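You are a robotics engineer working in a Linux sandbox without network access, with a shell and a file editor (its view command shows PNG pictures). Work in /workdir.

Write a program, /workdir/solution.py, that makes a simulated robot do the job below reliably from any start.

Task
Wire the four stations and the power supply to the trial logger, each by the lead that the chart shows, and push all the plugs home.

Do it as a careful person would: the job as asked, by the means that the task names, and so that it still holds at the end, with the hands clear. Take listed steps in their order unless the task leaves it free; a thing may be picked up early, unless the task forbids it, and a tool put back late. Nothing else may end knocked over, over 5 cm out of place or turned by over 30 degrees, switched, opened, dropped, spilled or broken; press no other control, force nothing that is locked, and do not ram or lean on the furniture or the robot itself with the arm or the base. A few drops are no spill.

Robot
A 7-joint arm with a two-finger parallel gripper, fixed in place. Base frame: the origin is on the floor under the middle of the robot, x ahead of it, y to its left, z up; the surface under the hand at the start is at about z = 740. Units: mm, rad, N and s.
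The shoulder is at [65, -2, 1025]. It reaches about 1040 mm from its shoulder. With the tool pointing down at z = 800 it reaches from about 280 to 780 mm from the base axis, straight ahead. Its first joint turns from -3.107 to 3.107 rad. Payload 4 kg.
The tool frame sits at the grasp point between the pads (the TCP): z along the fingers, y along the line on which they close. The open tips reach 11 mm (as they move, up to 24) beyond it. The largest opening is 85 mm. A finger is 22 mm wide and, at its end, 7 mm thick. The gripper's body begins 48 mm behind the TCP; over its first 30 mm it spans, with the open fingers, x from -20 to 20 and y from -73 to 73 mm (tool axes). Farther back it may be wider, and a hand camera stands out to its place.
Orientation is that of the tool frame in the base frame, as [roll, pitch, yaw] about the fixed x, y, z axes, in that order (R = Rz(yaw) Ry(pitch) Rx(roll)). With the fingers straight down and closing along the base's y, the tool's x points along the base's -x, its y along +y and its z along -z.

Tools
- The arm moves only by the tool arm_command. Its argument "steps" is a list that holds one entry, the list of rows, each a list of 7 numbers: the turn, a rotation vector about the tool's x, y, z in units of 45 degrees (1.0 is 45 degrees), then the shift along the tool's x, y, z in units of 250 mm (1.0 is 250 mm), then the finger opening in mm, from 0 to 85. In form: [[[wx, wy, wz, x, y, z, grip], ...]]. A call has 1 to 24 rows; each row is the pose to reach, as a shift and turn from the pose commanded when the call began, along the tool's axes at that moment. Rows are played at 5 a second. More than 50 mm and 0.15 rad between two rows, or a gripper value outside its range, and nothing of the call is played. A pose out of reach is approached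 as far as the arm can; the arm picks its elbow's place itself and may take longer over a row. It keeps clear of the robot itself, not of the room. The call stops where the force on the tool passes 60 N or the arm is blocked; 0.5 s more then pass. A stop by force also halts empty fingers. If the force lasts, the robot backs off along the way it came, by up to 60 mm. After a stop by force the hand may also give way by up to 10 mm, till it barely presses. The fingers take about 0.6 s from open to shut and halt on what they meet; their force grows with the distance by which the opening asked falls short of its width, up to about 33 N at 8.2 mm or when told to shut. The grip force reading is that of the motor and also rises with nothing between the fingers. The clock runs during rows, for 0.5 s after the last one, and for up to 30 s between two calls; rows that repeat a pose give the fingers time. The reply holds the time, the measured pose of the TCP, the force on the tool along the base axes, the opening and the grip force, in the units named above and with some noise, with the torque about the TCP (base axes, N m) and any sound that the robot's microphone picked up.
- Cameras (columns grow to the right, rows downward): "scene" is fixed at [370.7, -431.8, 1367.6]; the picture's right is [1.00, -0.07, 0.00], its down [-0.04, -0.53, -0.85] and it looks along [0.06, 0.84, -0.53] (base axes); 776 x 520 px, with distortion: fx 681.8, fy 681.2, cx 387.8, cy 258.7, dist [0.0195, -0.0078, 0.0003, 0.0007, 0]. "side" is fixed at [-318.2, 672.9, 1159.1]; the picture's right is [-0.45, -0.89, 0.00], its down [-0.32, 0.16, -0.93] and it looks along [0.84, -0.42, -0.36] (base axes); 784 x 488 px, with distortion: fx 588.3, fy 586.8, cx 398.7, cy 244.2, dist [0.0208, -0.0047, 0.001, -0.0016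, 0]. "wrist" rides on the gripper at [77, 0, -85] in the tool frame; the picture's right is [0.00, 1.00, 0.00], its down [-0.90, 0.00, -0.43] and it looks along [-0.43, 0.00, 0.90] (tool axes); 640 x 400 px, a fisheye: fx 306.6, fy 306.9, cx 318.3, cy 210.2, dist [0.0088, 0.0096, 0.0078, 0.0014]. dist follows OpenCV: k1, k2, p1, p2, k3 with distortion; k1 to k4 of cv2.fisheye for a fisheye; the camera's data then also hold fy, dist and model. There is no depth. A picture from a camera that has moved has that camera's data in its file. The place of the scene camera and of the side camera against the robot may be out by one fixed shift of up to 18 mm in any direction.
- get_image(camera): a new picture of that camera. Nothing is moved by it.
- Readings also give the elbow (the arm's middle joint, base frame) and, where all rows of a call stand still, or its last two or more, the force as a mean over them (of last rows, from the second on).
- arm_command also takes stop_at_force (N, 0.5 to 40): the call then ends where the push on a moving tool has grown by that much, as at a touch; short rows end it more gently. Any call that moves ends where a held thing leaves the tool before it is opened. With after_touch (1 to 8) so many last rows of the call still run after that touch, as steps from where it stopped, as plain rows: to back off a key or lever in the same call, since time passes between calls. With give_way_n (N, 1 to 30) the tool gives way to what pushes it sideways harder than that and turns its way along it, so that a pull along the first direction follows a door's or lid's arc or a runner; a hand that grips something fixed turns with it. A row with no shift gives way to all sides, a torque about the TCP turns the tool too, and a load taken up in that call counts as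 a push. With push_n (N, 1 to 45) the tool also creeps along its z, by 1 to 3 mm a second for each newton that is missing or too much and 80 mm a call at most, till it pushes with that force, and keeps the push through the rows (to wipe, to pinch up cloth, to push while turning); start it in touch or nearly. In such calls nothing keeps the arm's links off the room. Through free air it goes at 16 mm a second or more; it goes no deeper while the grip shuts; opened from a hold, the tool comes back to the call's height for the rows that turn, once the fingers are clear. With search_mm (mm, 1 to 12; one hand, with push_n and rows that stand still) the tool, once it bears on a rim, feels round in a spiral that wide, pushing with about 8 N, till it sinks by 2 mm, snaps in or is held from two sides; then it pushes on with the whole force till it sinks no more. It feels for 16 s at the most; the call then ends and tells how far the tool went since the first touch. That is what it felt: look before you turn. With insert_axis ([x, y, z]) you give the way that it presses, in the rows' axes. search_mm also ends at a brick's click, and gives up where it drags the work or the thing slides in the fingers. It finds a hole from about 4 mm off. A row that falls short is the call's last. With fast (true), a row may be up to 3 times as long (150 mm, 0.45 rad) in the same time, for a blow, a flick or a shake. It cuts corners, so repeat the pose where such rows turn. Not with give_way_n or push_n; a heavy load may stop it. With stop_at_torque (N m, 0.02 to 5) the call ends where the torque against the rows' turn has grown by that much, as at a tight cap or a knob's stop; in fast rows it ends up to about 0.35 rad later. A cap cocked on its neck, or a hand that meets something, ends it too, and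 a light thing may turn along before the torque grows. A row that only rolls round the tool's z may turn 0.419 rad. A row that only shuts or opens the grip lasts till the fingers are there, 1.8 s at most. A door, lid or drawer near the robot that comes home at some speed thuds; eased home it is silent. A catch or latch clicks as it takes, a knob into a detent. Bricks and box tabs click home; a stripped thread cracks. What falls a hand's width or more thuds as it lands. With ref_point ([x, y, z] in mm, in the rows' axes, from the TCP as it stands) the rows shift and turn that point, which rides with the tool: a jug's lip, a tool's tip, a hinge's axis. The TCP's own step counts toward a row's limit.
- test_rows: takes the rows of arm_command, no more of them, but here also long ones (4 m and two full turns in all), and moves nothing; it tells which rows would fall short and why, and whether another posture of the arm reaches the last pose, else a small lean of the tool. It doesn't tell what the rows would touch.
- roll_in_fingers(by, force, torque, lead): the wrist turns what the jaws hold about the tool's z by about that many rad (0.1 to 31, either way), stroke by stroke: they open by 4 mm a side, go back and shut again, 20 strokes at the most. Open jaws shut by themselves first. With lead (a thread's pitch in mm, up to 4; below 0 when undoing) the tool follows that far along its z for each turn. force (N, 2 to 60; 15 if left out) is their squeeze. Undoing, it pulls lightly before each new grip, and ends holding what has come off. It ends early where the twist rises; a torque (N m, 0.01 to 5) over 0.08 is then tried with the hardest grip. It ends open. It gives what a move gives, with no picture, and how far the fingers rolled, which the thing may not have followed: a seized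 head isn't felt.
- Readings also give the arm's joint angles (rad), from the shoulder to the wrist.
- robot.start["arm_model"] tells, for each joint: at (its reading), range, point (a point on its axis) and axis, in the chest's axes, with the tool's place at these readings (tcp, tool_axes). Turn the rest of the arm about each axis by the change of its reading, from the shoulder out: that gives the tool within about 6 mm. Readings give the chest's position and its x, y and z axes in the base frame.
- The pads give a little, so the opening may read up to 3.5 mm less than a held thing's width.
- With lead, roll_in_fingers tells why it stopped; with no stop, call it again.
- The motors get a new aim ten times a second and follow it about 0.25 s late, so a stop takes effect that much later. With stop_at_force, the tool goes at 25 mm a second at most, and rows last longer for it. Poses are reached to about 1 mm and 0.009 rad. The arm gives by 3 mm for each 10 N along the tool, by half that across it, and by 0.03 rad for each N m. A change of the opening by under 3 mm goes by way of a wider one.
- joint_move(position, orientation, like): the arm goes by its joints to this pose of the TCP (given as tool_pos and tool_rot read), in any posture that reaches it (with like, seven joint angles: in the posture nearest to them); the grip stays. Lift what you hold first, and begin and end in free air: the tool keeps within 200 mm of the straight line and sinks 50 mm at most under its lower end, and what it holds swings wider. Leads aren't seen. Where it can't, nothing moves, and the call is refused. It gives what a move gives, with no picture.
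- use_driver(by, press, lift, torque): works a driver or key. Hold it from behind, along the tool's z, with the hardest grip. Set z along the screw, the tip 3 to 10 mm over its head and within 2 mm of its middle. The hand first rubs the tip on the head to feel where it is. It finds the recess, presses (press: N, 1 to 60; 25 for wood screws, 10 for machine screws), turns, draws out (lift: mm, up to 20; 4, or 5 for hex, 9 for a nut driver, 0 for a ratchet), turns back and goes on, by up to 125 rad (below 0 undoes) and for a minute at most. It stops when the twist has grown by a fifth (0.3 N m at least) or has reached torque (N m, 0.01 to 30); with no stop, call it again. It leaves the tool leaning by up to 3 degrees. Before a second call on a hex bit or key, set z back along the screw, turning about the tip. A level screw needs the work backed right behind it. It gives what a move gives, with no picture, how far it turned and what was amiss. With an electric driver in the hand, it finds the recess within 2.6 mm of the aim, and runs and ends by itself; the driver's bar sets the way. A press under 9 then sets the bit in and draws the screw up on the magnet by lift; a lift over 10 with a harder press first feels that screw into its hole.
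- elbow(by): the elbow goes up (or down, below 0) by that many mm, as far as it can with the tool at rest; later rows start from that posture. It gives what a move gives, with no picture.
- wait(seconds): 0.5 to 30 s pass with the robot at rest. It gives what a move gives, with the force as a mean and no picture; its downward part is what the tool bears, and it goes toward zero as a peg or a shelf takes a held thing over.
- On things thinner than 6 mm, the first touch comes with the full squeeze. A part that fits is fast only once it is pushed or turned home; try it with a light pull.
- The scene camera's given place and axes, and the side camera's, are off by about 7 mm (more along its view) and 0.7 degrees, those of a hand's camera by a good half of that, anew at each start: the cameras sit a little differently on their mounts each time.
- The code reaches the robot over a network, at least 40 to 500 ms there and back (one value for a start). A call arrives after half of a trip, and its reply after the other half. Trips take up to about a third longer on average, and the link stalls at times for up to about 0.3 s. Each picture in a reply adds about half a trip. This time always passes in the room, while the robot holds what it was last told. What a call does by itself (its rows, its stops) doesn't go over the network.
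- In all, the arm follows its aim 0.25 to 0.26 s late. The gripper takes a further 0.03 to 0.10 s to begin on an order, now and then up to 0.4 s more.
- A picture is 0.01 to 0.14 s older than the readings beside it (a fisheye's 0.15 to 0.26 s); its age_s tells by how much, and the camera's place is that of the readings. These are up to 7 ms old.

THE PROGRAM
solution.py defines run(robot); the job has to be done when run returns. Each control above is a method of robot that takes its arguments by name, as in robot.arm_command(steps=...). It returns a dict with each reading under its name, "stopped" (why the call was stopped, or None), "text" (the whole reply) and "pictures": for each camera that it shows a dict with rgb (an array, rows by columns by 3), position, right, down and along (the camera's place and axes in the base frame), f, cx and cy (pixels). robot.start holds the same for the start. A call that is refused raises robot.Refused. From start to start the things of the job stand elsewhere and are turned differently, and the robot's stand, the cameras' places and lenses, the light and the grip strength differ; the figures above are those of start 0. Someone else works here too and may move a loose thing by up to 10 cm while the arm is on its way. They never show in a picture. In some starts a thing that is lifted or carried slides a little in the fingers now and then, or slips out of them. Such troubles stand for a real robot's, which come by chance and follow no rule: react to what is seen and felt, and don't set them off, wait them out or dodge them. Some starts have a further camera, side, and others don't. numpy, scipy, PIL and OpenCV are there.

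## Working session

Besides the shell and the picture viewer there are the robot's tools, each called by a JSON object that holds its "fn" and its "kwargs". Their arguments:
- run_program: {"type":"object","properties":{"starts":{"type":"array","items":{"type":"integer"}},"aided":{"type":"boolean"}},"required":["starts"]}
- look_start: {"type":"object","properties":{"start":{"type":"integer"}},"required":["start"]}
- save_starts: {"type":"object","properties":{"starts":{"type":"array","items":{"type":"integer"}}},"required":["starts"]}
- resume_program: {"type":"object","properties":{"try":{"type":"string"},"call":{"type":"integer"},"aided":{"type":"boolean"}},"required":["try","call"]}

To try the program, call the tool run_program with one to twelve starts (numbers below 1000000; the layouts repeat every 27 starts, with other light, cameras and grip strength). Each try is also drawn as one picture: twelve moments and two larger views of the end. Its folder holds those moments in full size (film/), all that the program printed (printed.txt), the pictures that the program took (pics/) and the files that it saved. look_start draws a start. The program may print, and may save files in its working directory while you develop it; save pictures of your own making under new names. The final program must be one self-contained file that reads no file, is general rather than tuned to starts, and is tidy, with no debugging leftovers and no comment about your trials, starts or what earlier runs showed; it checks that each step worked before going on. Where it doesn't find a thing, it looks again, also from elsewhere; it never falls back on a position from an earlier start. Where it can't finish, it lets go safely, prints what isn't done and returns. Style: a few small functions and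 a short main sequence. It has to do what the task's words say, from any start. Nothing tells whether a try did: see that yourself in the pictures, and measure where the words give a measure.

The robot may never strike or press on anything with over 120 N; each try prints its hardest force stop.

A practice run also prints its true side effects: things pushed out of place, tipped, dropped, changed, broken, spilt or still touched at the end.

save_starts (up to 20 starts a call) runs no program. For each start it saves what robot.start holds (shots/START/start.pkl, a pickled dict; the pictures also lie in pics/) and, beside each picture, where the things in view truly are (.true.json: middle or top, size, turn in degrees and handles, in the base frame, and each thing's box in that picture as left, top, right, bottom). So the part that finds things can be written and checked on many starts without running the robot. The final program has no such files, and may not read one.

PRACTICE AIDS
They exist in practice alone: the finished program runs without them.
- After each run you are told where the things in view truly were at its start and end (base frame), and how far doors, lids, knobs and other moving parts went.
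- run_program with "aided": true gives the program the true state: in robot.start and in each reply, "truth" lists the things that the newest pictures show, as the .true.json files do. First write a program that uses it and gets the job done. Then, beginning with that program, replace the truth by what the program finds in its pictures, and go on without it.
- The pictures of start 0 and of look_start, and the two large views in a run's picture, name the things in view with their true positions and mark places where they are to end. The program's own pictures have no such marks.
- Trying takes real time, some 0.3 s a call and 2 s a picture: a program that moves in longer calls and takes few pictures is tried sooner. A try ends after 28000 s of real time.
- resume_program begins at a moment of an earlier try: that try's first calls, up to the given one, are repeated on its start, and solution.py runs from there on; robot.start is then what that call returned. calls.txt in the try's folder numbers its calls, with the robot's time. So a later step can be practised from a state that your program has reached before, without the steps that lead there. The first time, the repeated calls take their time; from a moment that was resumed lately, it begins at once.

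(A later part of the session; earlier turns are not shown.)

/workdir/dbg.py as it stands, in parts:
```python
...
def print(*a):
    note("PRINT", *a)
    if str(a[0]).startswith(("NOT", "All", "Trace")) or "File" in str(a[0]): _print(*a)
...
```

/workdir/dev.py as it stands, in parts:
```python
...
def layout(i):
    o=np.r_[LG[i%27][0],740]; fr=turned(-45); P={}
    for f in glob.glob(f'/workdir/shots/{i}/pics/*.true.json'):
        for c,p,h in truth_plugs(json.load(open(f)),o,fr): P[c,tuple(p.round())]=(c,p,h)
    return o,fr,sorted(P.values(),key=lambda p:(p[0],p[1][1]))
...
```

```bash
cd /workdir && cat src/e_work.py dbg.py
```

```text
# ---------------------------------------------------------------- looking and handling

def go(arm, bench, pos, angles, lowest, load=np.zeros((0, 3))):
    """Go up to the lowest free height and across to above pos; load are held points in the tool frame."""
    points = np.vstack([hand_points(5 * round(arm.gap / 5 + 0.5)), load])
    turn, shares = arm.unwound(pos, angles) - arm.angles, np.linspace(0, 1, 40)
    for height in np.arange(lowest, lowest + 250, 10):
        start, end = (np.r_[p[:2], max(p[2], height)] for p in (arm.pos, pos))
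        if all(bench.clear(start + s * (end - start) + points @ hand_axes(arm.angles + s * turn).T - 6 * Z)
               for s in shares):
            break
    if not ((start[2] < arm.pos[2] + 2 or arm.move(start)) and arm.move(end, angles)):
        raise Trouble("the hand was stopped on its way")


def travel(arm, bench, pos, angles, flipped, opening):
    """Take the empty hand to above a pose, with the wrist the given way round."""
    if arm.pos[2] < OVER_CABLES - 5:
        arm.move(np.r_[arm.pos[:2], OVER_CABLES])
    if flipped != arm.flipped:
        go(arm, bench, HUB, (INWARD, 15, 0), OVER_CABLES)
        arm.repose(HUB, (INWARD, 15, 0), flipped)
    arm.grip = float(opening)
    go(arm, bench, pos, angles, OVER_CABLES)


def look(arm, bench, place, height=185, z=3):
    """A view from straight above a place, or from as near to that as the arm gets."""
    for share, turn, flipped in itertools.product(np.linspace(0, 1, 21), (0, -20, 20, -55, 55, -90, 90), wrists(arm)):
        angles = (INWARD + turn, 0, 0)
        pos = np.r_[(1 - share) * np.array(place[:2]) + share * HUB[:2], height] + 70 * way(angles[0])
        if arm.reaches(pos, angles, flipped) and bench.fits(pos - 10 * Z, angles, 85):
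            travel(arm, bench, pos, angles, flipped, 85)
            return View(arm.shoot(), bench, z)
    raise Trouble("the camera can't be brought over the table")


def find_loose(arm, bench):
    """Look for the loose plugs, in front of the boxes first and farther off while some are missing."""
    found = []
    first = sorted([(-170, -145), (170, -145)], key=lambda place: abs(place[0] - arm.pos[0]))
    for count, place in enumerate(first + [(-100, 110), (0, -200), (-340, -50), (340, -50), (110, 110)]):
        view = look(arm, bench, place, 230)
        bench.note_cables(view)
        found += [plug._replace(score=plug.score - 0.03 * bench.tries(plug))
                  for colour in KINDS if bench.free(colour) for plug in view.plugs(colour)
                  if plug.pos[1] < max(LOGGER[1], 1.8 * place[1])]
        bench.loose = [plug for colour in KINDS
                       for plug in distinct([p for p in found if p.colour == colour])[:len(bench.free(colour))]]
        sure = sum(plug.score > 0.55 for plug in bench.loose)
        if count and (sure == len(bench.free()) or sure >= 3):
            break
    return bench.loose


def inspect(arm, bench, plug):
    """Look at a plug from straight above, for its exact place and what lies round it."""
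    for _ in range(3):
        view = look(arm, bench, plug.pos)
        bench.note_cables(view)
        exact = max(distinct(view.plugs(plug.colour)), default=None,
                    key=lambda p: p.score - np.linalg.norm(p.pos - plug.pos) / 60)
        if exact is None or np.linalg.norm(exact.pos - plug.pos) > 120:
            break
        bench.loose = [exact] + [p for p in bench.loose if p is not plug and np.linalg.norm(p.pos - exact.pos) > 13]
        if np.linalg.norm(exact.pos - plug.pos) < 15:
            bench.map_heights(without=exact)
            return exact
        plug = exact
    raise Trouble(f"the {plug.colour} plug is not where it was seen")


def pick(arm, bench, grip, flipped):
    """Lower the fingers gently round a thing and shut them on it."""
    travel(arm, bench, grip.pos, grip.angles, flipped, grip.width + PLAY)
    above = grip.pos + 16 * Z
    if not arm.move(above, grip.angles, step=20, stop_at_force=6):
        raise Trouble("the hand met something above the lead")
    arm.settle(above, grip.angles)
    arm.move(grip.pos, grip.angles, step=4, stop_at_force=4)
    if arm.pos[2] > grip.pos[2] + 3.5:
        raise Trouble("the fingers did not get down beside the lead")
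    arm.set_grip(0)
    return grip._replace(offset=(grip.offset + (grip.pos - arm.pos) @ arm.axes) * [1, 0, 1])


def holds(arm, plug):
    return abs(arm.gap - KINDS[plug.colour].width) < 1.6


def pick_plug(arm, bench, plug, grip, flipped):
    grip = pick(arm, bench, grip, flipped)
    if not holds(arm, plug):
        raise Trouble(f"the {plug.colour} plug is not rightly in the fingers (gap {arm.gap} mm)")
    return grip


def carry(arm, bench, plug, grip, pos, angles):
    """Take the held plug, low, to above a pose of the hand."""
    front = BODY / 2 + KINDS[plug.colour].pin
    if abs(grip.offset[0]) < BODY:
        load = grid((-25, -8, -7), (front, 8, -7), 8) @ hand_axes((0, grip.angles[1], 0)) + grip.offset
    else:       # held by its cable, it droops or hangs
        load = way(np.arange(0, 181, 15))[:, [0, 2, 1]] * (abs(grip.offset[0]) + front) + TIP * Z
    go(arm, bench, pos, angles, max(pos[2], grip.pos[2]) + 22, load)


def let_go(arm):
    """Open a little, so as to leave the neighbours alone, and lift the hand off."""
    arm.set_grip(min(arm.gap + PLAY, 85) if arm.grip == 0 else arm.grip)
    arm.move(np.r_[arm.pos[:2], max(arm.pos[2] + 20, OVER_CABLES)], step=20)


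def put_down(arm, bench, plug, grip, pos, angles):
    """Lay the held plug down. One held by its cable lands first, and the hand then draws back."""
    ahead = hand_axes(angles) @ grip.offset * [1, 1, 0] * (abs(grip.offset[0]) > BODY)
    carry(arm, bench, plug, grip, pos + ahead, angles)
    arm.move(pos, angles, step=10, stop_at_force=3)
    let_go(arm)


def push_home(arm, kind, pos, angles):
    """Feel the held plug into the socket ahead and push it home; True if it is then fast."""
    arm.heard = ""
    on_rim = not arm.move(pos - (kind.pin - 5) * Y, angles, step=3, stop_at_force=3)
    search = {"search_mm": 6} if on_rim else {}
    arm.play([(arm.pos, arm.axes)] * 3, push_n=PUSH, insert_axis=(Y @ arm.axes).tolist(), **search)
    if "snap" not in arm.heard and arm.pos[1] > pos[1] - kind.pin + 3:
        arm.move(arm.pos + (pos[1] + 10 - arm.pos[1]) * Y, step=3, stop_at_force=PUSH)
    if "snap" in arm.heard:
        return True
    arm.move(arm.pos - 2 * Y)
    return not arm.move(arm.pos - (kind.pin + 12) * Y, step=3, stop_at_force=5)


def transfer(arm, bench, plug, socket, grip, flipped, angles):
    """Take a plug to its socket; if it won't go in, lay it down to be taken afresh."""
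    kind = KINDS[plug.colour]
    grip = pick_plug(arm, bench, plug, grip, flipped)
    pos = seat(socket, grip, angles)
    front = pos - (kind.pin + 14) * Y
    carry(arm, bench, plug, grip, front, angles)
    if holds(arm, plug) and arm.move(front, angles, step=10, stop_at_force=8):
        arm.settle(front, angles)
        if holds(arm, plug) and push_home(arm, kind, pos, angles):
            bench.filled.add(socket)
            return let_go(arm)
    if arm.gap < 2:
        raise Trouble(f"the {plug.colour} plug slipped out of the fingers")
    held = plug._replace(pos=np.r_[arm.pos[:2], plug.pos[2]], heading=INWARD)
    grip = grip._replace(pos=arm.pos, angles=angles)
    pose = plan_put_down(arm, bench, held, grip, flipped)
    if pose:
        put_down(arm, bench, held, grip, *pose)
    raise Trouble(f"the {plug.colour} plug did not go into {socket.name}")


def bring_out(arm, bench, plug, tries):
    """Lift a plug that can't be wired from where it lies by its cable, and lay it in the open."""
    for (grip, straight), flipped in itertools.product(cable_grips(bench, plug, 3 + 2 * tries), wrists(arm)):
        pose = arm.reaches(grip.pos, grip.angles, flipped) and plan_put_down(arm, bench, straight, grip, flipped)
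        if pose:
            grip = pick(arm, bench, grip, flipped)
            if not 1 < arm.gap < 2 * CABLE + 2:
                raise Trouble(f"the {plug.colour} cable is not rightly in the fingers (gap {arm.gap} mm)")
            return put_down(arm, bench, plug, grip, *pose)
    raise Trouble(f"there is no room to take hold of the {plug.colour} lead")


def wire_next(arm, bench):
    """Wire one loose plug, or else bring it to where it can be wired from."""
    plug, socket = choose(arm, bench)
    tries = bench.tries(plug)
    bench.tried.append(plug)
    try:
        plug = inspect(arm, bench, plug)
        plan = tries % 3 < 2 and plug.score > 0.55 and plan_transfer(arm, bench, plug, socket)
        if plan:
            transfer(arm, bench, plug, socket, *plan)
            bench.tried = [p for p in bench.tried if p.colour != plug.colour]
            print(f"{plug.colour} plug is home in {socket.name}")
        else:
            bring_out(arm, bench, plug, tries)
            print(f"{plug.colour} plug brought into the open")
    except Trouble as trouble:
        print(f"will try again: {trouble}")
        let_go(arm)


def push_again(arm, bench, socket, out):
    """Take hold of a plug that stands out of its socket and push it home."""
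    point, offset = socket.pos - (BODY / 2 + out) * Y, np.array([-4, 0, TIP - 4])
    for tilt, flipped in itertools.product((15, 22, 29), wrists(arm)):
        angles = np.array([INWARD, tilt, 0])
        grip = Grip(point - hand_axes(angles) @ offset, angles, KINDS[socket.colour].width, offset, 0)
        if arm.reaches(grip.pos + out * Y, angles, flipped):
            with contextlib.suppress(Trouble):
                pick(arm, bench, grip, flipped)
                arm.move(arm.pos + (out + 10) * Y, step=3, stop_at_force=PUSH)
            return let_go(arm)


def check_sockets(arm, bench):
    """Look at every socket from above and push in what stands out; True if all were home."""
    outs = {}
    for side in (1, 0, -1):
        group = [s for s in bench.sockets if np.sign(int(s.pos[0] / (LOGGER[0] / 2))) == side]
        view = look(arm, bench, np.mean([s.pos for s in group], axis=0) - BODY * Y, z=SOCKET_Z)
        outs |= {s: view.standing_out(s) for s in group}
    for socket in (s for s in bench.sockets if outs[s] > 0.5):
        outs[socket] = look(arm, bench, socket.pos - BODY * Y, z=SOCKET_Z).standing_out(socket)
    bench.filled = {s for s, out in outs.items() if out < KINDS[s.colour].pin + 4}
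    bench.map_heights()
    usual = np.clip(np.median(list(outs.values())), -2, 2)
    proud = [s for s in bench.filled if outs[s] > usual + 2.2]
    for socket in proud:
        print(f"the plug in {socket.name} stands out by {outs[socket] - usual:.0f} mm")
        push_again(arm, bench, socket, outs[socket] - usual)
    return not proud and not bench.free()


def wire_all(arm, bench):
    checks = 0
    for _ in range(ROUNDS):
        if bench.free() and find_loose(arm, bench):
            wire_next(arm, bench)
        elif check_sockets(arm, bench):
            return
        elif (checks := checks + 1) == 4:
            break
    raise Trouble("not wired or not home: " + (", ".join(s.name for s in bench.free()) or "see above"))


def run(robot):
    arm = Arm(robot)
    try:
        find_logger(arm)
        bench = Bench(calibrate(arm), find_stations(arm), find_edge(arm))
        wire_all(arm, bench)
        print("All ten plugs are home.")
    except (Trouble, robot.Refused) as trouble:
        print(f"NOT DONE: {trouble}")
        let_go(arm)


# ==== development appendix
import pickle, traceback, builtins
np.set_printoptions(precision=1, suppress=True, linewidth=220)
LOG = open("log.txt", "w")
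def note(*a):
    builtins.print(*a, file=LOG, flush=True)
_print = builtins.print
def print(*a):
    note("PRINT", *a)
    if str(a[0]).startswith(("NOT", "All", "Trace")) or "File" in str(a[0]): _print(*a)
_play, _shoot, _repose, _lsq = Arm.play, Arm.shoot, Arm.repose, least_squares
import sys
def who():
    f = sys._getframe(2); out = []
    while f and f.f_code.co_name not in ("run", "_run") and len(out) < 4:
        out.append(f.f_code.co_name); f = f.f_back
    return "<".join(out)
def state(s):
    r = s.reading
    return (f"t{r['t']:.0f} p{s.pos} a{s.angles} F{np.array(r.get('mean force', r['ft_force'])) @ s.frame} gap {s.gap} q{np.array(r['joint angles'])}"
            f" {r.get('heard', '')} {r.get('the tool went since the first touch', '')} {str(r['stopped'] or '')[:90]}")
def play(s, poses, **o):
    ok = _play(s, poses, **o); note(who(), state(s)); return ok
def repose(s, *a):
    _repose(s, *a); note("REPOSE", who(), state(s))
NP = [0]
class Spy:
    def __init__(s, robot): s.r = robot; s.truth = None
    def __getattr__(s, k): return getattr(s.r, k)
    def get_image(s, **k):
        r = s.r.get_image(**k); s.truth = r.get("truth"); return r
def shoot(s):
    shot = _shoot(s); NP[0] += 1
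    d = dict(shot.data); d["png"] = cv2.imencode(".png", d.pop("rgb"))[1]
    pickle.dump(dict(data=d, origin=s.origin, frame=s.frame, mount=s.mount, truth=s.robot.truth, who=who(), pos=s.pos, angles=s.angles, gap=s.gap), open(f"s{NP[0]:03d}.pkl", "wb"))
    note("SHOT", NP[0], who()); return shot
Arm.play, Arm.shoot, Arm.repose = play, shoot, repose
_inspect, _choose, _pick = inspect, choose, pick
def truth_err(arm, p):
    T = arm.robot.truth; T = T["things"] if isinstance(T, dict) else T; out = []
    for t in T or []:
        if t["name"] == p.colour + " plug":
            h = t["yaw"] + 90; c = (np.array(t["centre"]) - (t["size"][2] / 2 - 25) * way(h) - arm.origin) @ arm.frame
            h += 45; out.append((np.linalg.norm(c - p.pos), (p.pos - c) @ turned(h), round(wrap(p.heading - h)), t["tilt"]))
    return min(out, key=lambda o: o[0])[1:] if out else ""
def inspect(arm, bench, plug):
    p = _inspect(arm, bench, plug); c = trace(bench.cables[p.colour], p); note("INSPECT", p.colour, p.pos, round(p.heading), round(p.score, 2), "cable", len(c), "err", truth_err(arm, p))
    pickle.dump(dict(plug=tuple(p), loose=[tuple(q) for q in bench.loose], filled=[tuple(q) for q in bench.filled], cable=c, failed=[tuple(q) for q in bench.tried], flipped=arm.flipped, edge=bench.edge, origin=arm.origin, frame=arm.frame,
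                     cables={k: cv2.imencode(".png", np.uint8(v * 255))[1] for k, v in bench.cables.items()}), open(f"b{NP[0]:03d}.pkl", "wb"))
    return p
def choose(arm, bench):
    p, s = _choose(arm, bench); note("LOOSE", " ".join(f"{q.colour[0]}({q.pos[0]:.0f},{q.pos[1]:.0f},{q.heading:.0f},{q.score:.2f})" for q in bench.loose), "->", p.colour, s.name); return p, s
def pick(arm, bench, grip, flipped):
    note("GRIP", grip.pos, grip.angles, grip.offset, flipped); return _pick(arm, bench, grip, flipped)
_out = View.standing_out
def standing_out(v, s):
    o = _out(v, s); note("OUT", s.name, o); return o
View.standing_out = standing_out
_edge = find_edge
def find_edge(arm):
    e = _edge(arm); note("EDGE", e, arm.origin, arm.mount); return e
_run = run
ROUNDS = 22
def run(robot):
    try:
        if robot.start["t"] > 1: main(*resumed(Spy(robot)))
        else: _run(Spy(robot))
    except Exception:
        print(traceback.format_exc()[-900:])
```

```bash
cd /workdir && ls && cat mk.sh ed.py sm.py t9.py t11.py dev.py res.py; ls runs runs/014* | head -80
```

```text
__pycache__
ba0.pkl
ba0.py
ba1.py
dbg.py
dev.py
ed.py
geo.py
hdr.py
kin.py
lg.pkl
lg.py
mk.sh
mont.py
o1.py
o2.py
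pics
pk.py
res.py
runs
shots
sm.py
solution.py
src
st.py
start0
t1.py
t10.py
t11.py
t2.py
t3.py
t4.py
t5.py
t6.py
t7.py
t8.py
t9.py
t_logger.py
view
x1.py
x2.py
x3.py
xlib.py
#!/bin/bash
cd /workdir; (for f in "$@"; do cat $f; done) > solution.py; python3 -m py_compile solution.py && wc -l solution.py
def sub(f,a,b):
    f='/workdir/src/'+[n for n in __import__('os').listdir('/workdir/src') if n.startswith(f)][0]
    s=open(f).read(); assert s.count(a)==1,(f,a,s.count(a)); open(f,'w').write(s.replace(a,b))
def func(f,name,new):
    import re,os
    f='/workdir/src/'+[n for n in os.listdir('/workdir/src') if n.startswith(f)][0]
    s=open(f).read(); m=re.search(r'^def '+name+r'\(.*?(?=\n\n\n|\Z)',s,re.S|re.M); assert m,name
    open(f,'w').write(s[:m.start()]+new.strip('\n')+s[m.end():] if new else s[:m.start()]+s[m.end()+3:])
import sys,re
# summary of a run's log: sm.py RUN [t0 t1 for full lines]
def lines(run):
    t=0; shot=0
    for l in open(run+'/log.txt').read().split('\n'):
        m=re.search(r' t(\d+) p\[',l)
        if m: t=int(m[1])
        if l.startswith('SHOT'): shot=int(l.split()[1])
        yield t,shot,re.sub(r'\[\s+','[',re.sub(r'  +',' ',l)).replace('array','')
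if len(sys.argv)>2 and sys.argv[2][0].isdigit():
    for t,shot,l in lines(sys.argv[1]):
        if float(sys.argv[2])<=t<=float(sys.argv[3]): print(re.sub(r' q\[[^]]*\]','',re.sub(r'<(wire_next|wire_all|transfer|pick_plug)','',l)).replace('pick<pick','pick').replace('stopped in row','STOP').replace('the force on the tool changed by as much as was asked','force')[:150])
else:
    for run in sys.argv[1:]:
        print('==',run[5:],end=' '); cur=''
        for t,shot,l in lines(run):
            if l.startswith('LOOSE'): c,n=l.split('-> ')[1].split(' ',1); short=c[0]+(n[0] if n[0] in 'TRFP' else 'l'); cur=f'{t}s {short}'; g=''
            elif l.startswith('INSPECT'): p=re.findall(r'\[([^]]*)\]',l)[0].split(); cur+=f" #{shot}({float(p[0]):.0f},{float(p[1]):.0f},{','.join(l.split('] ')[1].split()[:2])})"
            elif l.startswith('GRIP'): a=re.findall(r'\[([^]]*)\]',l); g=' '.join(a[1].split()[1:]).replace('. ',',').replace('.',''); L=abs(float(a[2].split()[0])); cur+=f' G{g}'+(f' L{L:.0f}' if L>3 else '')
            elif l.startswith('PRINT'):
                if 'is home' in l: print(short+(f'[{g}]' if g!='15,0' else ''),end=' ')
                else: print('\n  ',cur,'=>',l[6:].replace('will try again: the ','').replace(' plug','')[:70],end=' '); cur=''
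            elif l.startswith('OUT') and not -2.6<float(l.split()[-1])<0.6: print('OUT',l[4:],f'#{shot}',end=' ')
        print(f'{t}s')
# crop of raw pictures: t9.py RUN:shot ...
from dev import *
ims=[]
for a in sys.argv[1:]:
    r,k=a.split(':'); s=load(glob.glob(f'runs/{r.split("_")[0]}_start{r.split("_")[1]}')[0]+f'/s{int(k):03d}.pkl')
    im=np.ascontiguousarray(s.rgb[::-1,::-1]); cv2.putText(im,a,(5,18),0,.55,(255,0,255),2); ims.append(im)
while len(ims)%3 and len(ims)>3: ims.append(ims[0]*0)
cv2.imwrite('view/a.png',np.vstack([np.hstack(ims[i:i+3]) for i in range(0,len(ims),3)])[...,::-1])
from dev import *
ims=[]
for a in sys.argv[1:]:
    arm,b,p=state(a); c=trace(b.cables[p.colour],p); t=time.time()
    im=sum(b.cables[k][...,None]*COL[k] for k in COL).clip(0,255)*0.6+np.where(b.heights>20,90,b.heights*5)[...,None]
    im=cv2.resize(im.clip(0,255).astype(np.uint8),None,fx=2,fy=2,interpolation=cv2.INTER_NEAREST)
    G=list(cable_grips(b,p,3)); ok=[]
    for g,s in G:
        r=any(arm.reaches(g.pos,g.angles,f) for f in (0,1)); ok.append(r)
    for q in c: cv2.circle(im,tuple(map(int,(q[:2]-MAP_CORNER)*2)),1,(255,0,255),-1)
    for (g,s),r in zip(G,ok): cv2.circle(im,tuple(map(int,(g.pos[:2]-MAP_CORNER)*2)),4,(0,255,255) if r else (255,128,0),1)
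    x,y=np.int32((p.pos[:2]-MAP_CORNER)*2); x=np.clip(x-320,0,1680); y=np.clip(y-300,0,760)
    im=np.ascontiguousarray(im[y:y+440,x:x+640][::-1]); cv2.putText(im,a,(5,18),0,.55,(255,0,255),2); ims.append(im)
    print(a,'trace',len(c),'pinches',len(G),'reachable',sum(ok))
while len(ims)%3 and len(ims)>3: ims.append(ims[0]*0)
cv2.imwrite('view/a.png',np.vstack([np.hstack(ims[i:i+3]) for i in range(0,len(ims),3)])[...,::-1])
import pickle,json,glob,os,sys
exec(''.join(open(f).read() for f in sorted(glob.glob('/workdir/src/*.py'))))
np.set_printoptions(precision=1,suppress=True,linewidth=200)
def load(f):
    d=pickle.load(open(f,'rb')); d['data']['rgb']=cv2.imdecode(d['data']['png'],1)
    s=Shot(d['data'],d['origin'],d['frame']).remount(d['mount']); s.d=d; return s
def truth_plugs(things,origin,frame):
    out=[]
    things=things['things'] if isinstance(things,dict) else things
    for t in things or []:
        if t['name'].endswith(' plug'):
            h=t['yaw']+90; c=np.array(t['centre'])-(t['size'][2]/2-25)*turned(h)[:,0]
            out.append((t['name'][:-5],(c-origin)@frame,wrap(h-np.degrees(np.arctan2(frame[1,0],frame[0,0])))))
    return out
LG=pickle.load(open('/workdir/lg.pkl','rb'))
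def layout(i):
    o=np.r_[LG[i%27][0],740]; fr=turned(-45); P={}
    for f in glob.glob(f'/workdir/shots/{i}/pics/*.true.json'):
        for c,p,h in truth_plugs(json.load(open(f)),o,fr): P[c,tuple(p.round())]=(c,p,h)
    return o,fr,sorted(P.values(),key=lambda p:(p[0],p[1][1]))
ST=[np.array([x,67,40.]) for x in (-305,-205,200,300,400)]
COL=dict(red=(255,0,0),yellow=(255,255,0),green=(0,255,0),blue=(60,90,255),white=(255,255,255))
def paint(v,plugs=()):
    rgb,_=v.shot.flatten(np.r_[MAP_CORNER,v.z],X,Y,MAP_SIZE)
    m=sum(v.masks[c][...,None]*COL[c] for c in COL).clip(0,255).astype(np.uint8).copy()
    for p in plugs:
        a=p.pos[:2]-MAP_CORNER; cv2.line(m,tuple(map(int,a)),tuple(map(int,a+40*turned(p.heading)[:2,0])),(255,0,255),1)
    return rgb.astype(np.uint8)[::-1],m[::-1]

def bench0(): return Bench(list(np.outer(np.arange(-2,3)*40,X)+40*Z),ST,-195)
def fake_arm(o,fr,flipped=True):
    class R: start=pickle.load(open('/workdir/shots/0/start.pkl','rb'))
    a=Arm(R); a.origin,a.frame=o,fr; a.reading=dict(a.reading); a.reading['joint angles']=[0,0,0,0,0,-1 if flipped else 1,0]; return a
def state(a):
    r,k=a.split(':'); R=f'/workdir/runs/{r.split("_")[0]}_start{r.split("_")[1]}'
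    d=pickle.load(open(f'{R}/b{int(k):03d}.pkl','rb')); b=bench0(); b.edge=d['edge']
    b.filled={s for s in b.sockets if s.name in [f[0] for f in d['filled']]}
    b.loose=[Plug(*p) for p in d['loose']]; p=b.loose[0]
    b.cables={c:np.float32(cv2.imdecode(v,0))/255 for c,v in d['cables'].items()}
    b.map_heights(without=p)
    return fake_arm(d['origin'],d['frame'],d['flipped']),b,p
# make a resume header: res.py RUN time -> prints call number, writes hdr.py
import sys,re,pickle,glob,numpy as np
R,T=sys.argv[1],float(sys.argv[2])
b=pickle.load(open(sorted(glob.glob(R+'/b0*.pkl'))[0],'rb')); s=pickle.load(open(R+'/s012.pkl','rb'))
L=open(R+'/log.txt').read().split('\n'); t=0; filled=[]
for l in L:
    m=re.search(r' t(\d+) p\[',l)
    if m: t=int(m[1])
    m=re.search(r'is home in (.*)',l)
    if m and t<=T: filled.append(m[1])
S=pickle.load(open('/workdir/shots/0/start.pkl','rb'))
st=[np.array([x,67,40.]) for x in (-305,-205,200,300,400)]
for f in glob.glob(R+'/b0*.pkl'):
    for n,c,p in pickle.load(open(f,'rb'))['filled']:
        if n in ('TOUCH','ROTARY','FORCE','READER','POWER'): st[('TOUCH','ROTARY','FORCE','READER','POWER').index(n)]=np.array(p)
open('hdr.py','w').write(f'''
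def resumed(robot):
    robot.start.setdefault("arm_model", {{"point": {np.array(S["arm_model"]["point"]).tolist()}}})
    arm = Arm(robot); arm.origin, arm.frame, arm.mount = np.array({b['origin'].tolist()}), np.array({b['frame'].tolist()}), np.array({s['mount'].tolist()})
    bench = Bench(list(np.outer(np.arange(-2, 3) * 40, X) + 40 * Z), list(np.array({np.array(st).tolist()})), {b['edge']})
    bench.filled = {{s for s in bench.sockets if s.name in {filled}}}; bench.map_heights()
    return arm, bench
''')
C=[l for l in open(R+'/calls.txt')]
print(filled); print(''.join(l[:90].rstrip()+'\n' for l in C if (m:=re.search(r'(\d+\.?\d*) s',l)) and abs(float(m[1])-T)<3))
runs:
003_start0
004_start0
005_start0
008_start0
008_start5
008_start8
009_start0
010_start17
010_start19
010_start3
010_start7
011_start0
012_start11
012_start18
012_start19
012_start21
012_start22
012_start24
012_start3
012_start7
013_start21
014_start1
014_start11
014_start12
014_start19
014_start21
014_start24
014_start3
014_start7

runs/014_start1:
b013.pkl
b016.pkl
b019.pkl
b022.pkl
b025.pkl
b028.pkl
b031.pkl
b035.pkl
b038.pkl
b041.pkl
b044.pkl
b047.pkl
b050.pkl
calls.txt
film
film.png
log.txt
pics
printed.txt
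s001.pkl
s002.pkl
s003.pkl
s004.pkl
s005.pkl
s006.pkl
s007.pkl
s008.pkl
s009.pkl
s010.pkl
s011.pkl
s012.pkl
s013.pkl
s014.pkl
s015.pkl
s016.pkl
s017.pkl
s018.pkl
s019.pkl
s020.pkl
s021.pkl
s022.pkl
s023.pkl
s024.pkl
s025.pkl
s026.pkl
s027.pkl
s028.pkl
s029.pkl
```

View /workdir/start0/pics/000_scene.png

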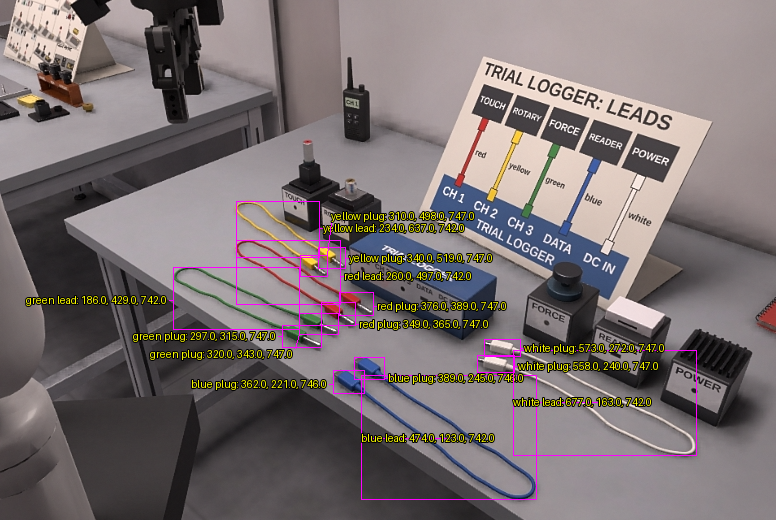

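```bash
cd /workdir && python3 sm.py runs/014_start{3,7,19,11,1,12,21,24}
```

```text
== 014_start3 wP 
   106s bR #16(177,-129,136,0.74) => will try again: there is no room to take hold of the blue lead gF wl 
   235s bR #25(176,-130,137,0.7) => will try again: there is no room to take hold of the blue lead rT[15,-7] rl[15,-13] 
   340s bR #34(176,-130,137,0.7) => will try again: there is no room to take hold of the blue lead gl yl yR[29,0] 
   558s bl #56(162,-141,140,0.68) => will try again: there is no room to take hold of the blue lead 
   600s bl #64(162,-142,140,0.67) => will try again: there is no room to take hold of the blue lead 
   639s bR #72(176,-130,137,0.59) => will try again: there is no room to take hold of the blue lead 
   679s bl #80(162,-141,140,0.67) => will try again: there is no room to take hold of the blue lead 
   721s bR #88(176,-130,137,0.57) => will try again: there is no room to take hold of the blue lead 
   765s bR #96(176,-130,137,0.58) => will try again: there is no room to take hold of the blue lead 
   809s bl #104(162,-141,140,0.67) => will try again: there is no room to take hold of the blue lead 
   851s bR #112(176,-130,137,0.57) => will try again: there is no room to take hold of the blue lead 
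   891s bl #120(162,-142,140,0.68) => will try again: there is no room to take hold of the blue lead 
   933s bl #128(162,-141,140,0.66) => will try again: there is no room to take hold of the blue lead 
   974s bl #136(162,-141,140,0.68) => will try again: there is no room to take hold of the blue lead 
    => NOT DONE: not wired or not home: READER, DATA 988s
== 014_start7 wP wl bl[8,13] bR gF gl rT[15,-13] rl yR[2,-7] 
   437s yl #45(-91,113,34,0.86) => will try again: there is no room to take hold of the yellow lead 
   459s yl #49(-91,113,34,0.86) => will try again: there is no room to take hold of the yellow lead 
   482s yl #53(-91,112,34,0.87) => will try again: there is no room to take hold of the yellow lead 
   502s yl #57(-91,113,34,0.86) => will try again: there is no room to take hold of the yellow lead 
   522s yl #61(-92,112,34,0.85) => will try again: there is no room to take hold of the yellow lead 
   543s yl #65(-91,112,34,0.84) => will try again: there is no room to take hold of the yellow lead 
   564s yl #69(-92,112,34,0.85) => will try again: there is no room to take hold of the yellow lead 
   584s yl #73(-91,113,34,0.86) => will try again: there is no room to take hold of the yellow lead 
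   607s yl #77(-91,113,34,0.85) => will try again: there is no room to take hold of the yellow lead 
   628s yl #81(-91,113,34,0.84) => will try again: there is no room to take hold of the yellow lead 
   666s yl #89(-91,113,34,0.86) G2,0 L223 => yellow brought into the open yl OUT POWER inf #93 OUT POWER inf #96 
   709s yl #92(-170,-88,94,0.86) G15,0 => NOT DONE: not wired or not home: POWER 758s
== 014_start19 wP 
   102s bl #16(121,-157,-172,0.9) G22,0 => fingers did not get down beside the lead bl 
   175s wl #22(62,-34,148,0.51) G2,0 L43 => white brought into the open bR wl[29,0] gF rT[15,-7] gl rl 
   496s yR #43(-148,-10,9,0.83) G2,0 L61 => fingers did not get down beside the lead 
   547s yl #46(-137,-29,10,0.83) G2,0 L79 => yellow brought into the open yl 
   634s yR #53(-130,-107,20,0.47) G2,0 L73 => yellow brought into the open 
   676s yR #56(-107,-16,118,0.8) => will try again: there is no room to take hold of the yellow lead 
   692s yR #59(-107,-16,118,0.8) => will try again: there is no room to take hold of the yellow lead 
   707s yR #62(-107,-16,118,0.77) => will try again: there is no room to take hold of the yellow lead 
   723s yR #65(-107,-16,118,0.79) => will try again: there is no room to take hold of the yellow lead 
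   738s yR #68(-107,-16,118,0.79) => will try again: there is no room to take hold of the yellow lead 
   752s yR #71(-107,-16,118,0.81) => will try again: there is no room to take hold of the yellow lead 
   766s yR #74(-107,-16,118,0.8) => will try again: there is no room to take hold of the yellow lead 
   782s yR #77(-107,-16,118,0.81) => will try again: there is no room to take hold of the yellow lead 
    => NOT DONE: not wired or not home: ROTARY 794s
== 014_start11 wP bR[15,-7] wl bl[15,-7] gF 
   272s rT #28(-34,-50,113,0.68) => will try again: there is no room to take hold of the red lead 
   289s gl #31(-0,-43,106,0.9) => will try again: there is no room to take hold of the green lead 
   304s rT #34(-34,-50,113,0.69) => will try again: there is no room to take hold of the red lead 
   320s gl #37(-0,-43,106,0.89) => will try again: there is no room to take hold of the green lead 
   337s rl => red is not where it was seen yR[15,-13] 
   390s gl #46(-0,-43,106,0.9) => will try again: there is no room to take hold of the green lead 
   416s rl #51(-20,-43,107,0.69) => will try again: there is no room to take hold of the red lead 
   441s rT => red is not where it was seen 
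   463s gl #61(-0,-43,106,0.89) => will try again: there is no room to take hold of the green lead 
   488s rT #66(-35,-50,114,0.69) => will try again: there is no room to take hold of the red lead 
   512s yl #71(-178,12,75,0.86) G2,0 L43 => yellow brought into the open yl 
   625s rl #85(-20,-43,106,0.72) => will try again: there is no room to take hold of the red lead 
   683s gl #93(-0,-43,106,0.9) => will try again: there is no room to take hold of the green lead 
   736s gl #101(-1,-43,106,0.9) => will try again: there is no room to take hold of the green lead 
   788s rl => red is not where it was seen 
    => NOT DONE: not wired or not home: TOUCH, CH 1, CH 3 806s
== 014_start1 wl bl wP[15,7] bR gF gl rT 
   346s rl #35(-16,-62,97,0.68) G15,7 L8 => fingers did not get down beside the lead 
   371s rl #38(-10,-59,77,0.87) G15,7 L8 => hand was stopped on its way rl[22,0] yl 
   476s yR #47(-144,64,70,0.87) G2,0 L61 => yellow brought into the open yR OUT POWER inf #51 OUT CH 1 20.0 #52 OUT CH 1 20.0 #54 
   514s yR #50(-224,9,78,0.84) G15,0 => the in CH 1 stands out by 21 mm OUT POWER inf #56 OUT CH 1 20.0 #57 OUT CH 1 20.0 #59 
    G15 0 L4 => the in CH 1 stands out by 22 mm OUT POWER inf #61 OUT CH 1 9.5 #62 OUT CH 1 19.5 #64 
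    G15 0 L4 => the in CH 1 stands out by 21 mm OUT POWER inf #66 OUT CH 1 8.5 #67 OUT CH 1 19.5 #69 
    G15 0 L4 => the in CH 1 stands out by 21 mm 
    G15 0 L4 => NOT DONE: not wired or not home: see above 799s
== 014_start12 wP[22,7] wl bl bR gF rl 
   300s rT #31(-20,-36,-9,0.89) G2,0 L235 => hand was stopped on its way gl[15,7] rT 
   421s yl #40(-188,13,13,0.82) G15,0 => fingers did not get down beside the lead 
   451s yl #43(-202,46,15,0.78) G2,0 L169 => yellow brought into the open yR 
   540s yl #49(-153,-13,39,0.82) G15,0 => fingers did not get down beside the lead 
   567s yl #52(-151,-13,33,0.8) G15,0 => fingers did not get down beside the lead 
   593s yl #55(-151,-12,33,0.79) G2,0 L67 => fingers did not get down beside the lead yl[22,0] OUT POWER inf #59 OUT TOUCH inf #61 OUT TOUCH inf #62 
   716s rT #69(-305,47,90,0.81) G15,0 => hand was stopped on its way 
   761s rT #75(-306,47,90,0.8) G15,0 => hand was stopped on its way 
   805s rT #81(-306,47,90,0.8) => will try again: there is no room to take hold of the red lead 
   835s rT #87(-306,47,90,0.77) G15,0 => hand was stopped on its way 
   881s rT #93(-304,47,89,0.69) G15,0 => hand was stopped on its way 
    => NOT DONE: not wired or not home: TOUCH 910s
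== 014_start21 wl bR 
   130s wP #19(232,54,153,0.91) => will try again: there is no room to take hold of the white lead bl[15,-7] wP 
   238s gF #28(-164,-142,-10,0.91) G2,0 L43 => green brought into the open gF gl 
   376s rT #39(18,-44,97,0.81) G2,0 L97 => fingers did not get down beside the lead 
   408s yR #43(-56,165,5,0.89) G8,0 => hand was stopped on its way 
   442s rl #47(20,-84,-90,0.46) => will try again: there is no room to take hold of the red lead 
   462s rl #52(29,-147,-88,0.45) => will try again: there is no room to take hold of the red lead yR[8,7] 
   532s yl #61(-85,113,36,0.79) G2,0 L157 => yellow brought into the open yl 
   639s rT #72(18,-44,97,0.78) G2,0 L91 => red brought into the open 
   679s rT #75(134,-42,86,0.77) => will try again: there is no room to take hold of the red lead 
   713s rT #78(134,-41,86,0.75) G2,0 L151 => red brought into the open rl rT OUT POWER inf #85 
   802s rT #84(151,-36,103,0.89) G15,0 => All tens are home. 853s
== 014_start24 wP bl 
   129s bR #19(46,-83,-156,0.83) G2,0 L43 => blue brought into the open wl bR gF gl rT rl yl 
   442s yR #43(-153,76,75,0.87) G2,0 L43 => yellow brought into the open yR OUT POWER inf #47 
   481s yR #46(-227,-4,105,0.86) G15,0 => All tens are home. 527s
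```

```bash
cd /workdir && cat t4.py t5.py t6.py mont.py; python3 -c "
from dev import *
for i in range(27):
    o,fr,P=layout(i)
    print(i,o[:2].round(),' '.join(f'{c[0]}({p[0]:.0f},{p[1]:.0f},{h:.0f})' for c,p,h in P))
"
```

```text
from dev import *
for i in range(27):
    o,fr,P=layout(i); o=o-fr@(6*Y); arm=fake_arm(o,fr); b=bench0(); t=time.time()
    b.loose=[Plug(c,np.r_[p[0],p[1]+6,KINDS[c].height/2],h,1) for c,p,h in P]; s=''
    while b.loose:
        p,k=choose(arm,b); b.map_heights(without=p); plan=plan_transfer(arm,b,p,k)
        if plan:
            g,f,sa=plan; arm.reading['joint angles'][5]=-1 if f else 1
            s+=f" {p.colour[0]}{k.name[:1] if abs(k.pos[0])>100 else 'l'}{'' if f else '~'}"+(f"[{g.angles[1]:.0f},{g.angles[2]:.0f}]" if g.cost else '')+(f"r{sa[2]:.0f}" if sa[2] else '')
        else: s+=f" **{p.colour[0]}{k.name[:1]}({p.pos[0]:.0f},{p.pos[1]:.0f},{p.heading:.0f}){int(any(body_grips(b,p)))}{int(any(body_grips(b,p,True)))}"
        b.filled.add(k); b.loose=[q for q in b.loose if q is not p]
    print(i,f'{time.time()-t:.0f}s',s)
from dev import *
R=sys.argv[1]; ims=[]; b=bench0()
for k in sys.argv[2:]:
    s=load(f'{R}/s{int(k):03d}.pkl'); v=View(s,b,3); P=[p for c in KINDS for p in distinct(v.plugs(c))]
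    print(k,' '.join(f"{q.colour[0]}({q.pos[0]:.0f},{q.pos[1]:.0f},{q.heading:.0f},{q.score:.2f})" for q in P))
    a,m=paint(v,P); x=int(np.clip(s.pos[0]+580-330,0,500)); ims.append(np.hstack([np.pad(s.rgb,((0,40),(0,0),(0,0))),a[160:,x:x+660],m[160:,x:x+660]]))
cv2.imwrite('view/a.png',cv2.resize(np.vstack(ims),None,fx=.85,fy=.85,interpolation=cv2.INTER_AREA)[...,::-1])
from dev import *
b=bench0()
for f in sys.argv[1:]:
    s=load(f); v=View(s,b,40)
    print(s.pos,[(k.name,v.standing_out(k)) for k in b.sockets if abs(k.pos[0]-s.pos[0])<115])
import sys,cv2,numpy as np
def mont(files,out,cols=2,w=776,h=520):
    ims=[]
    for f in files:
        im=cv2.imread(f)
        if im is None: im=np.zeros((h,w,3),np.uint8)
        s=min(w/im.shape[1],h/im.shape[0]); im=cv2.resize(im,None,fx=s,fy=s,interpolation=cv2.INTER_CUBIC if s>1 else cv2.INTER_AREA)
        c=np.zeros((h,w,3),np.uint8); c[:im.shape[0],:im.shape[1]]=im[:h,:w]
        cv2.putText(c,f[-32:],(3,14),0,0.45,(0,255,255),1)
        ims.append(c)
    while len(ims)%cols: ims.append(np.zeros_like(ims[0]))
    cv2.imwrite(out,np.vstack([np.hstack(ims[i:i+cols]) for i in range(0,len(ims),cols)]))
if __name__=='__main__':
    mont(sys.argv[5:],sys.argv[1],int(sys.argv[2]),int(sys.argv[3]),int(sys.argv[4]))
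0 [447. 373.] b(47,-167,177) b(49,-131,176) g(-75,-148,6) g(-79,-112,6) r(-74,-74,-4) r(-72,-38,-4) w(173,-15,-161) w(160,18,-161) y(-195,-7,-10) y(-189,29,-10)
1 [444. 367.] b(120,-153,-174) b(117,-117,-174) g(-68,-142,-10) g(-67,-108,-1) r(-109,-66,-1) r(-103,-35,1) w(42,-123,-162) w(31,-89,-162) y(-205,-1,-10) y(-199,34,-10)
2 [546. 265.] b(119,-158,-176) b(117,-122,-176) g(-57,-156,11) g(-64,-121,11) r(-36,-68,6) r(-40,-33,6) w(103,-73,-168) w(95,-37,-168) y(-181,-9,6) y(-185,27,6)
3 [513. 304.] b(167,-133,166) b(176,-99,166) g(-40,-155,-12) g(-35,-119,-12) r(-75,-51,-80) r(-75,-14,-68) w(69,-121,-165) w(59,-86,-165) y(-232,1,29) y(-203,42,16)
4 [447. 307.] b(79,-163,-164) b(75,-124,-175) g(-103,-163,-6) g(-100,-127,-6) r(-113,-82,-2) r(-114,-46,-1) w(155,-33,164) w(164,4,166) y(-205,-16,6) y(-207,19,7)
5 [555. 352.] b(85,-182,-177) b(102,-153,-173) g(-70,-166,-11) g(-63,-130,-11) r(-66,-84,-6) r(-62,-49,-6) w(40,-105,161) w(54,-71,164) y(-182,-11,-10) y(-177,24,-10)
6 [556. 279.] b(37,-161,-156) b(22,-127,-156) g(-103,-160,10) g(-109,-125,10) r(-32,-73,-5) r(-28,-37,-5) w(122,-83,179) w(122,-48,179) y(-192,-23,2) y(-193,13,2)
7 [592. 225.] b(106,-159,-169) b(118,-127,-168) g(-99,-154,9) g(-105,-119,9) r(-59,-76,5) r(-62,-39,5) w(53,-68,172) w(66,-37,171) y(-95,135,-12) y(-88,170,-12)
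8 [487. 273.] b(73,-164,-179) b(72,-128,-179) g(-47,-151,7) g(-52,-115,7) r(-66,-78,-2) r(-64,-42,-2) w(48,-85,-163) w(38,-50,-163) y(-209,-22,-7) y(-204,13,-7)
9 [549. 268.] b(96,-153,-168) b(88,-118,-168) g(-91,-168,1) g(-91,-132,1) r(-62,-69,-9) r(-57,-33,-9) w(155,-12,169) w(162,23,169) y(-173,-7,2) y(-174,29,2)
10 [549. 346.] b(115,-166,172) b(120,-131,172) g(-40,-167,7) g(-45,-131,7) r(-59,-70,7) r(-64,-34,7) w(168,-24,173) w(173,11,173) y(-173,-16,-1) y(-173,20,-1)
11 [478. 261.] b(162,-143,-157) b(151,-113,-163) g(-73,-142,-3) g(-72,-107,0) r(-38,-58,-18) r(-41,-17,-10) w(151,-63,-167) w(139,-29,-171) y(-209,2,10) y(-214,37,10)
12 [478. 342.] b(154,-133,170) b(161,-99,170) g(-57,-154,-18) g(-46,-121,-18) r(-22,-71,-8) r(-16,-36,-8) w(71,-71,159) w(83,-37,159) y(-185,-21,2) y(-186,16,2)
13 [534. 376.] b(77,-170,176) b(82,-135,176) g(-60,-165,11) g(-67,-130,11) r(-83,-79,-6) r(-79,-43,-6) w(107,-87,170) w(115,-52,164) y(-217,-17,-26) y(-201,16,-26)
14 [511. 306.] b(27,-163,-176) b(36,-126,-180) g(-65,-152,-6) g(-62,-116,-6) r(-72,-69,1) r(-109,-39,-3) w(122,-74,163) w(114,-39,168) y(-198,-14,14) y(-202,20,14)
15 [486. 280.] b(83,-172,164) b(93,-137,164) g(-38,-162,-14) g(-31,-125,-11) r(-59,-88,-2) r(-62,-53,0) w(77,-83,-175) w(74,-46,-175) y(-178,-17,-22) y(-164,16,-22)
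16 [441. 301.] b(14,-150,167) b(23,-115,167) g(-77,-147,-3) g(-75,-111,-3) r(-92,-69,-3) r(-91,-33,-3) w(117,-67,-146) w(97,-37,-146) y(-192,-2,-10) y(-185,34,-10)
17 [547. 261.] b(42,-154,175) b(38,-119,171) g(-133,-147,-15) g(-134,-108,-21) r(-109,-69,-9) r(-100,-35,-2) w(65,-76,168) w(78,-44,161) y(-205,14,0) y(-206,50,0)
18 [484. 336.] b(73,-155,-179) b(72,-119,-179) g(-122,-157,2) g(-122,-121,2) r(-151,-77,2) r(-152,-41,2) w(4,-61,178) w(5,-25,178) y(-203,5,6) y(-206,41,6)
19 [516. 373.] b(118,-156,-168) b(126,-122,-164) g(-149,-154,7) g(-153,-118,7) r(-143,-73,-3) r(-142,-37,-3) w(121,-67,148) w(143,-37,148) y(-26,-63,20) y(-38,-29,20)
20 [541. 375.] b(154,-156,-171) b(149,-121,-171) g(-94,-172,-19) g(-66,-136,-10) r(-89,-96,17) r(-89,-60,16) w(140,-32,170) w(147,3,170) y(-175,-22,-1) y(-174,14,-1)
21 [520. 297.] b(152,-156,-158) b(138,-122,-158) g(-172,-140,-11) g(-175,-118,-19) r(-73,-77,1) r(-69,-42,4) w(158,-32,-175) w(155,4,-175) y(-61,131,4) y(-64,167,4)
22 [513. 373.] b(105,-147,150) b(123,-116,150) g(-123,-160,11) g(-130,-125,11) r(-97,-75,-1) r(-97,-40,-1) w(82,-65,-176) w(80,-29,-176) y(-159,-6,-4) y(-157,30,-4)
23 [447. 307.] b(70,-168,-180) b(71,-132,-180) g(-82,-160,-4) g(-80,-124,-4) r(-53,-74,-11) r(-46,-38,-11) w(40,-86,179) w(40,-51,179) y(-171,-3,-4) y(-168,33,-4)
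24 [519. 307.] b(153,-161,-157) b(139,-128,-157) g(-75,-159,11) g(-82,-123,11) r(-87,-80,4) r(-90,-44,4) w(6,-105,146) w(27,-75,146) y(-197,1,5) y(-201,37,5)
25 [490. 330.] b(42,-151,177) b(44,-115,177) g(-84,-152,2) g(-86,-117,2) r(-114,-78,4) r(-117,-42,4) w(139,-73,-156) w(125,-40,-156) y(-187,2,-5) y(-183,38,-5)
26 [562. 336.] b(118,-167,173) b(121,-131,173) g(-23,-101,-8) g(-19,-66,-8) r(-127,-81,0) r(-127,-45,0) w(100,-73,176) w(102,-37,176) y(-186,-8,-9) y(-180,29,-9)
```

```bash
cd /workdir && python3 t9.py 014_3:16 014_11:28 014_19:56 014_7:45 014_12:31 014_21:19 014_1:35 014_21:39 014_12:49
```

```text
(no output)
```

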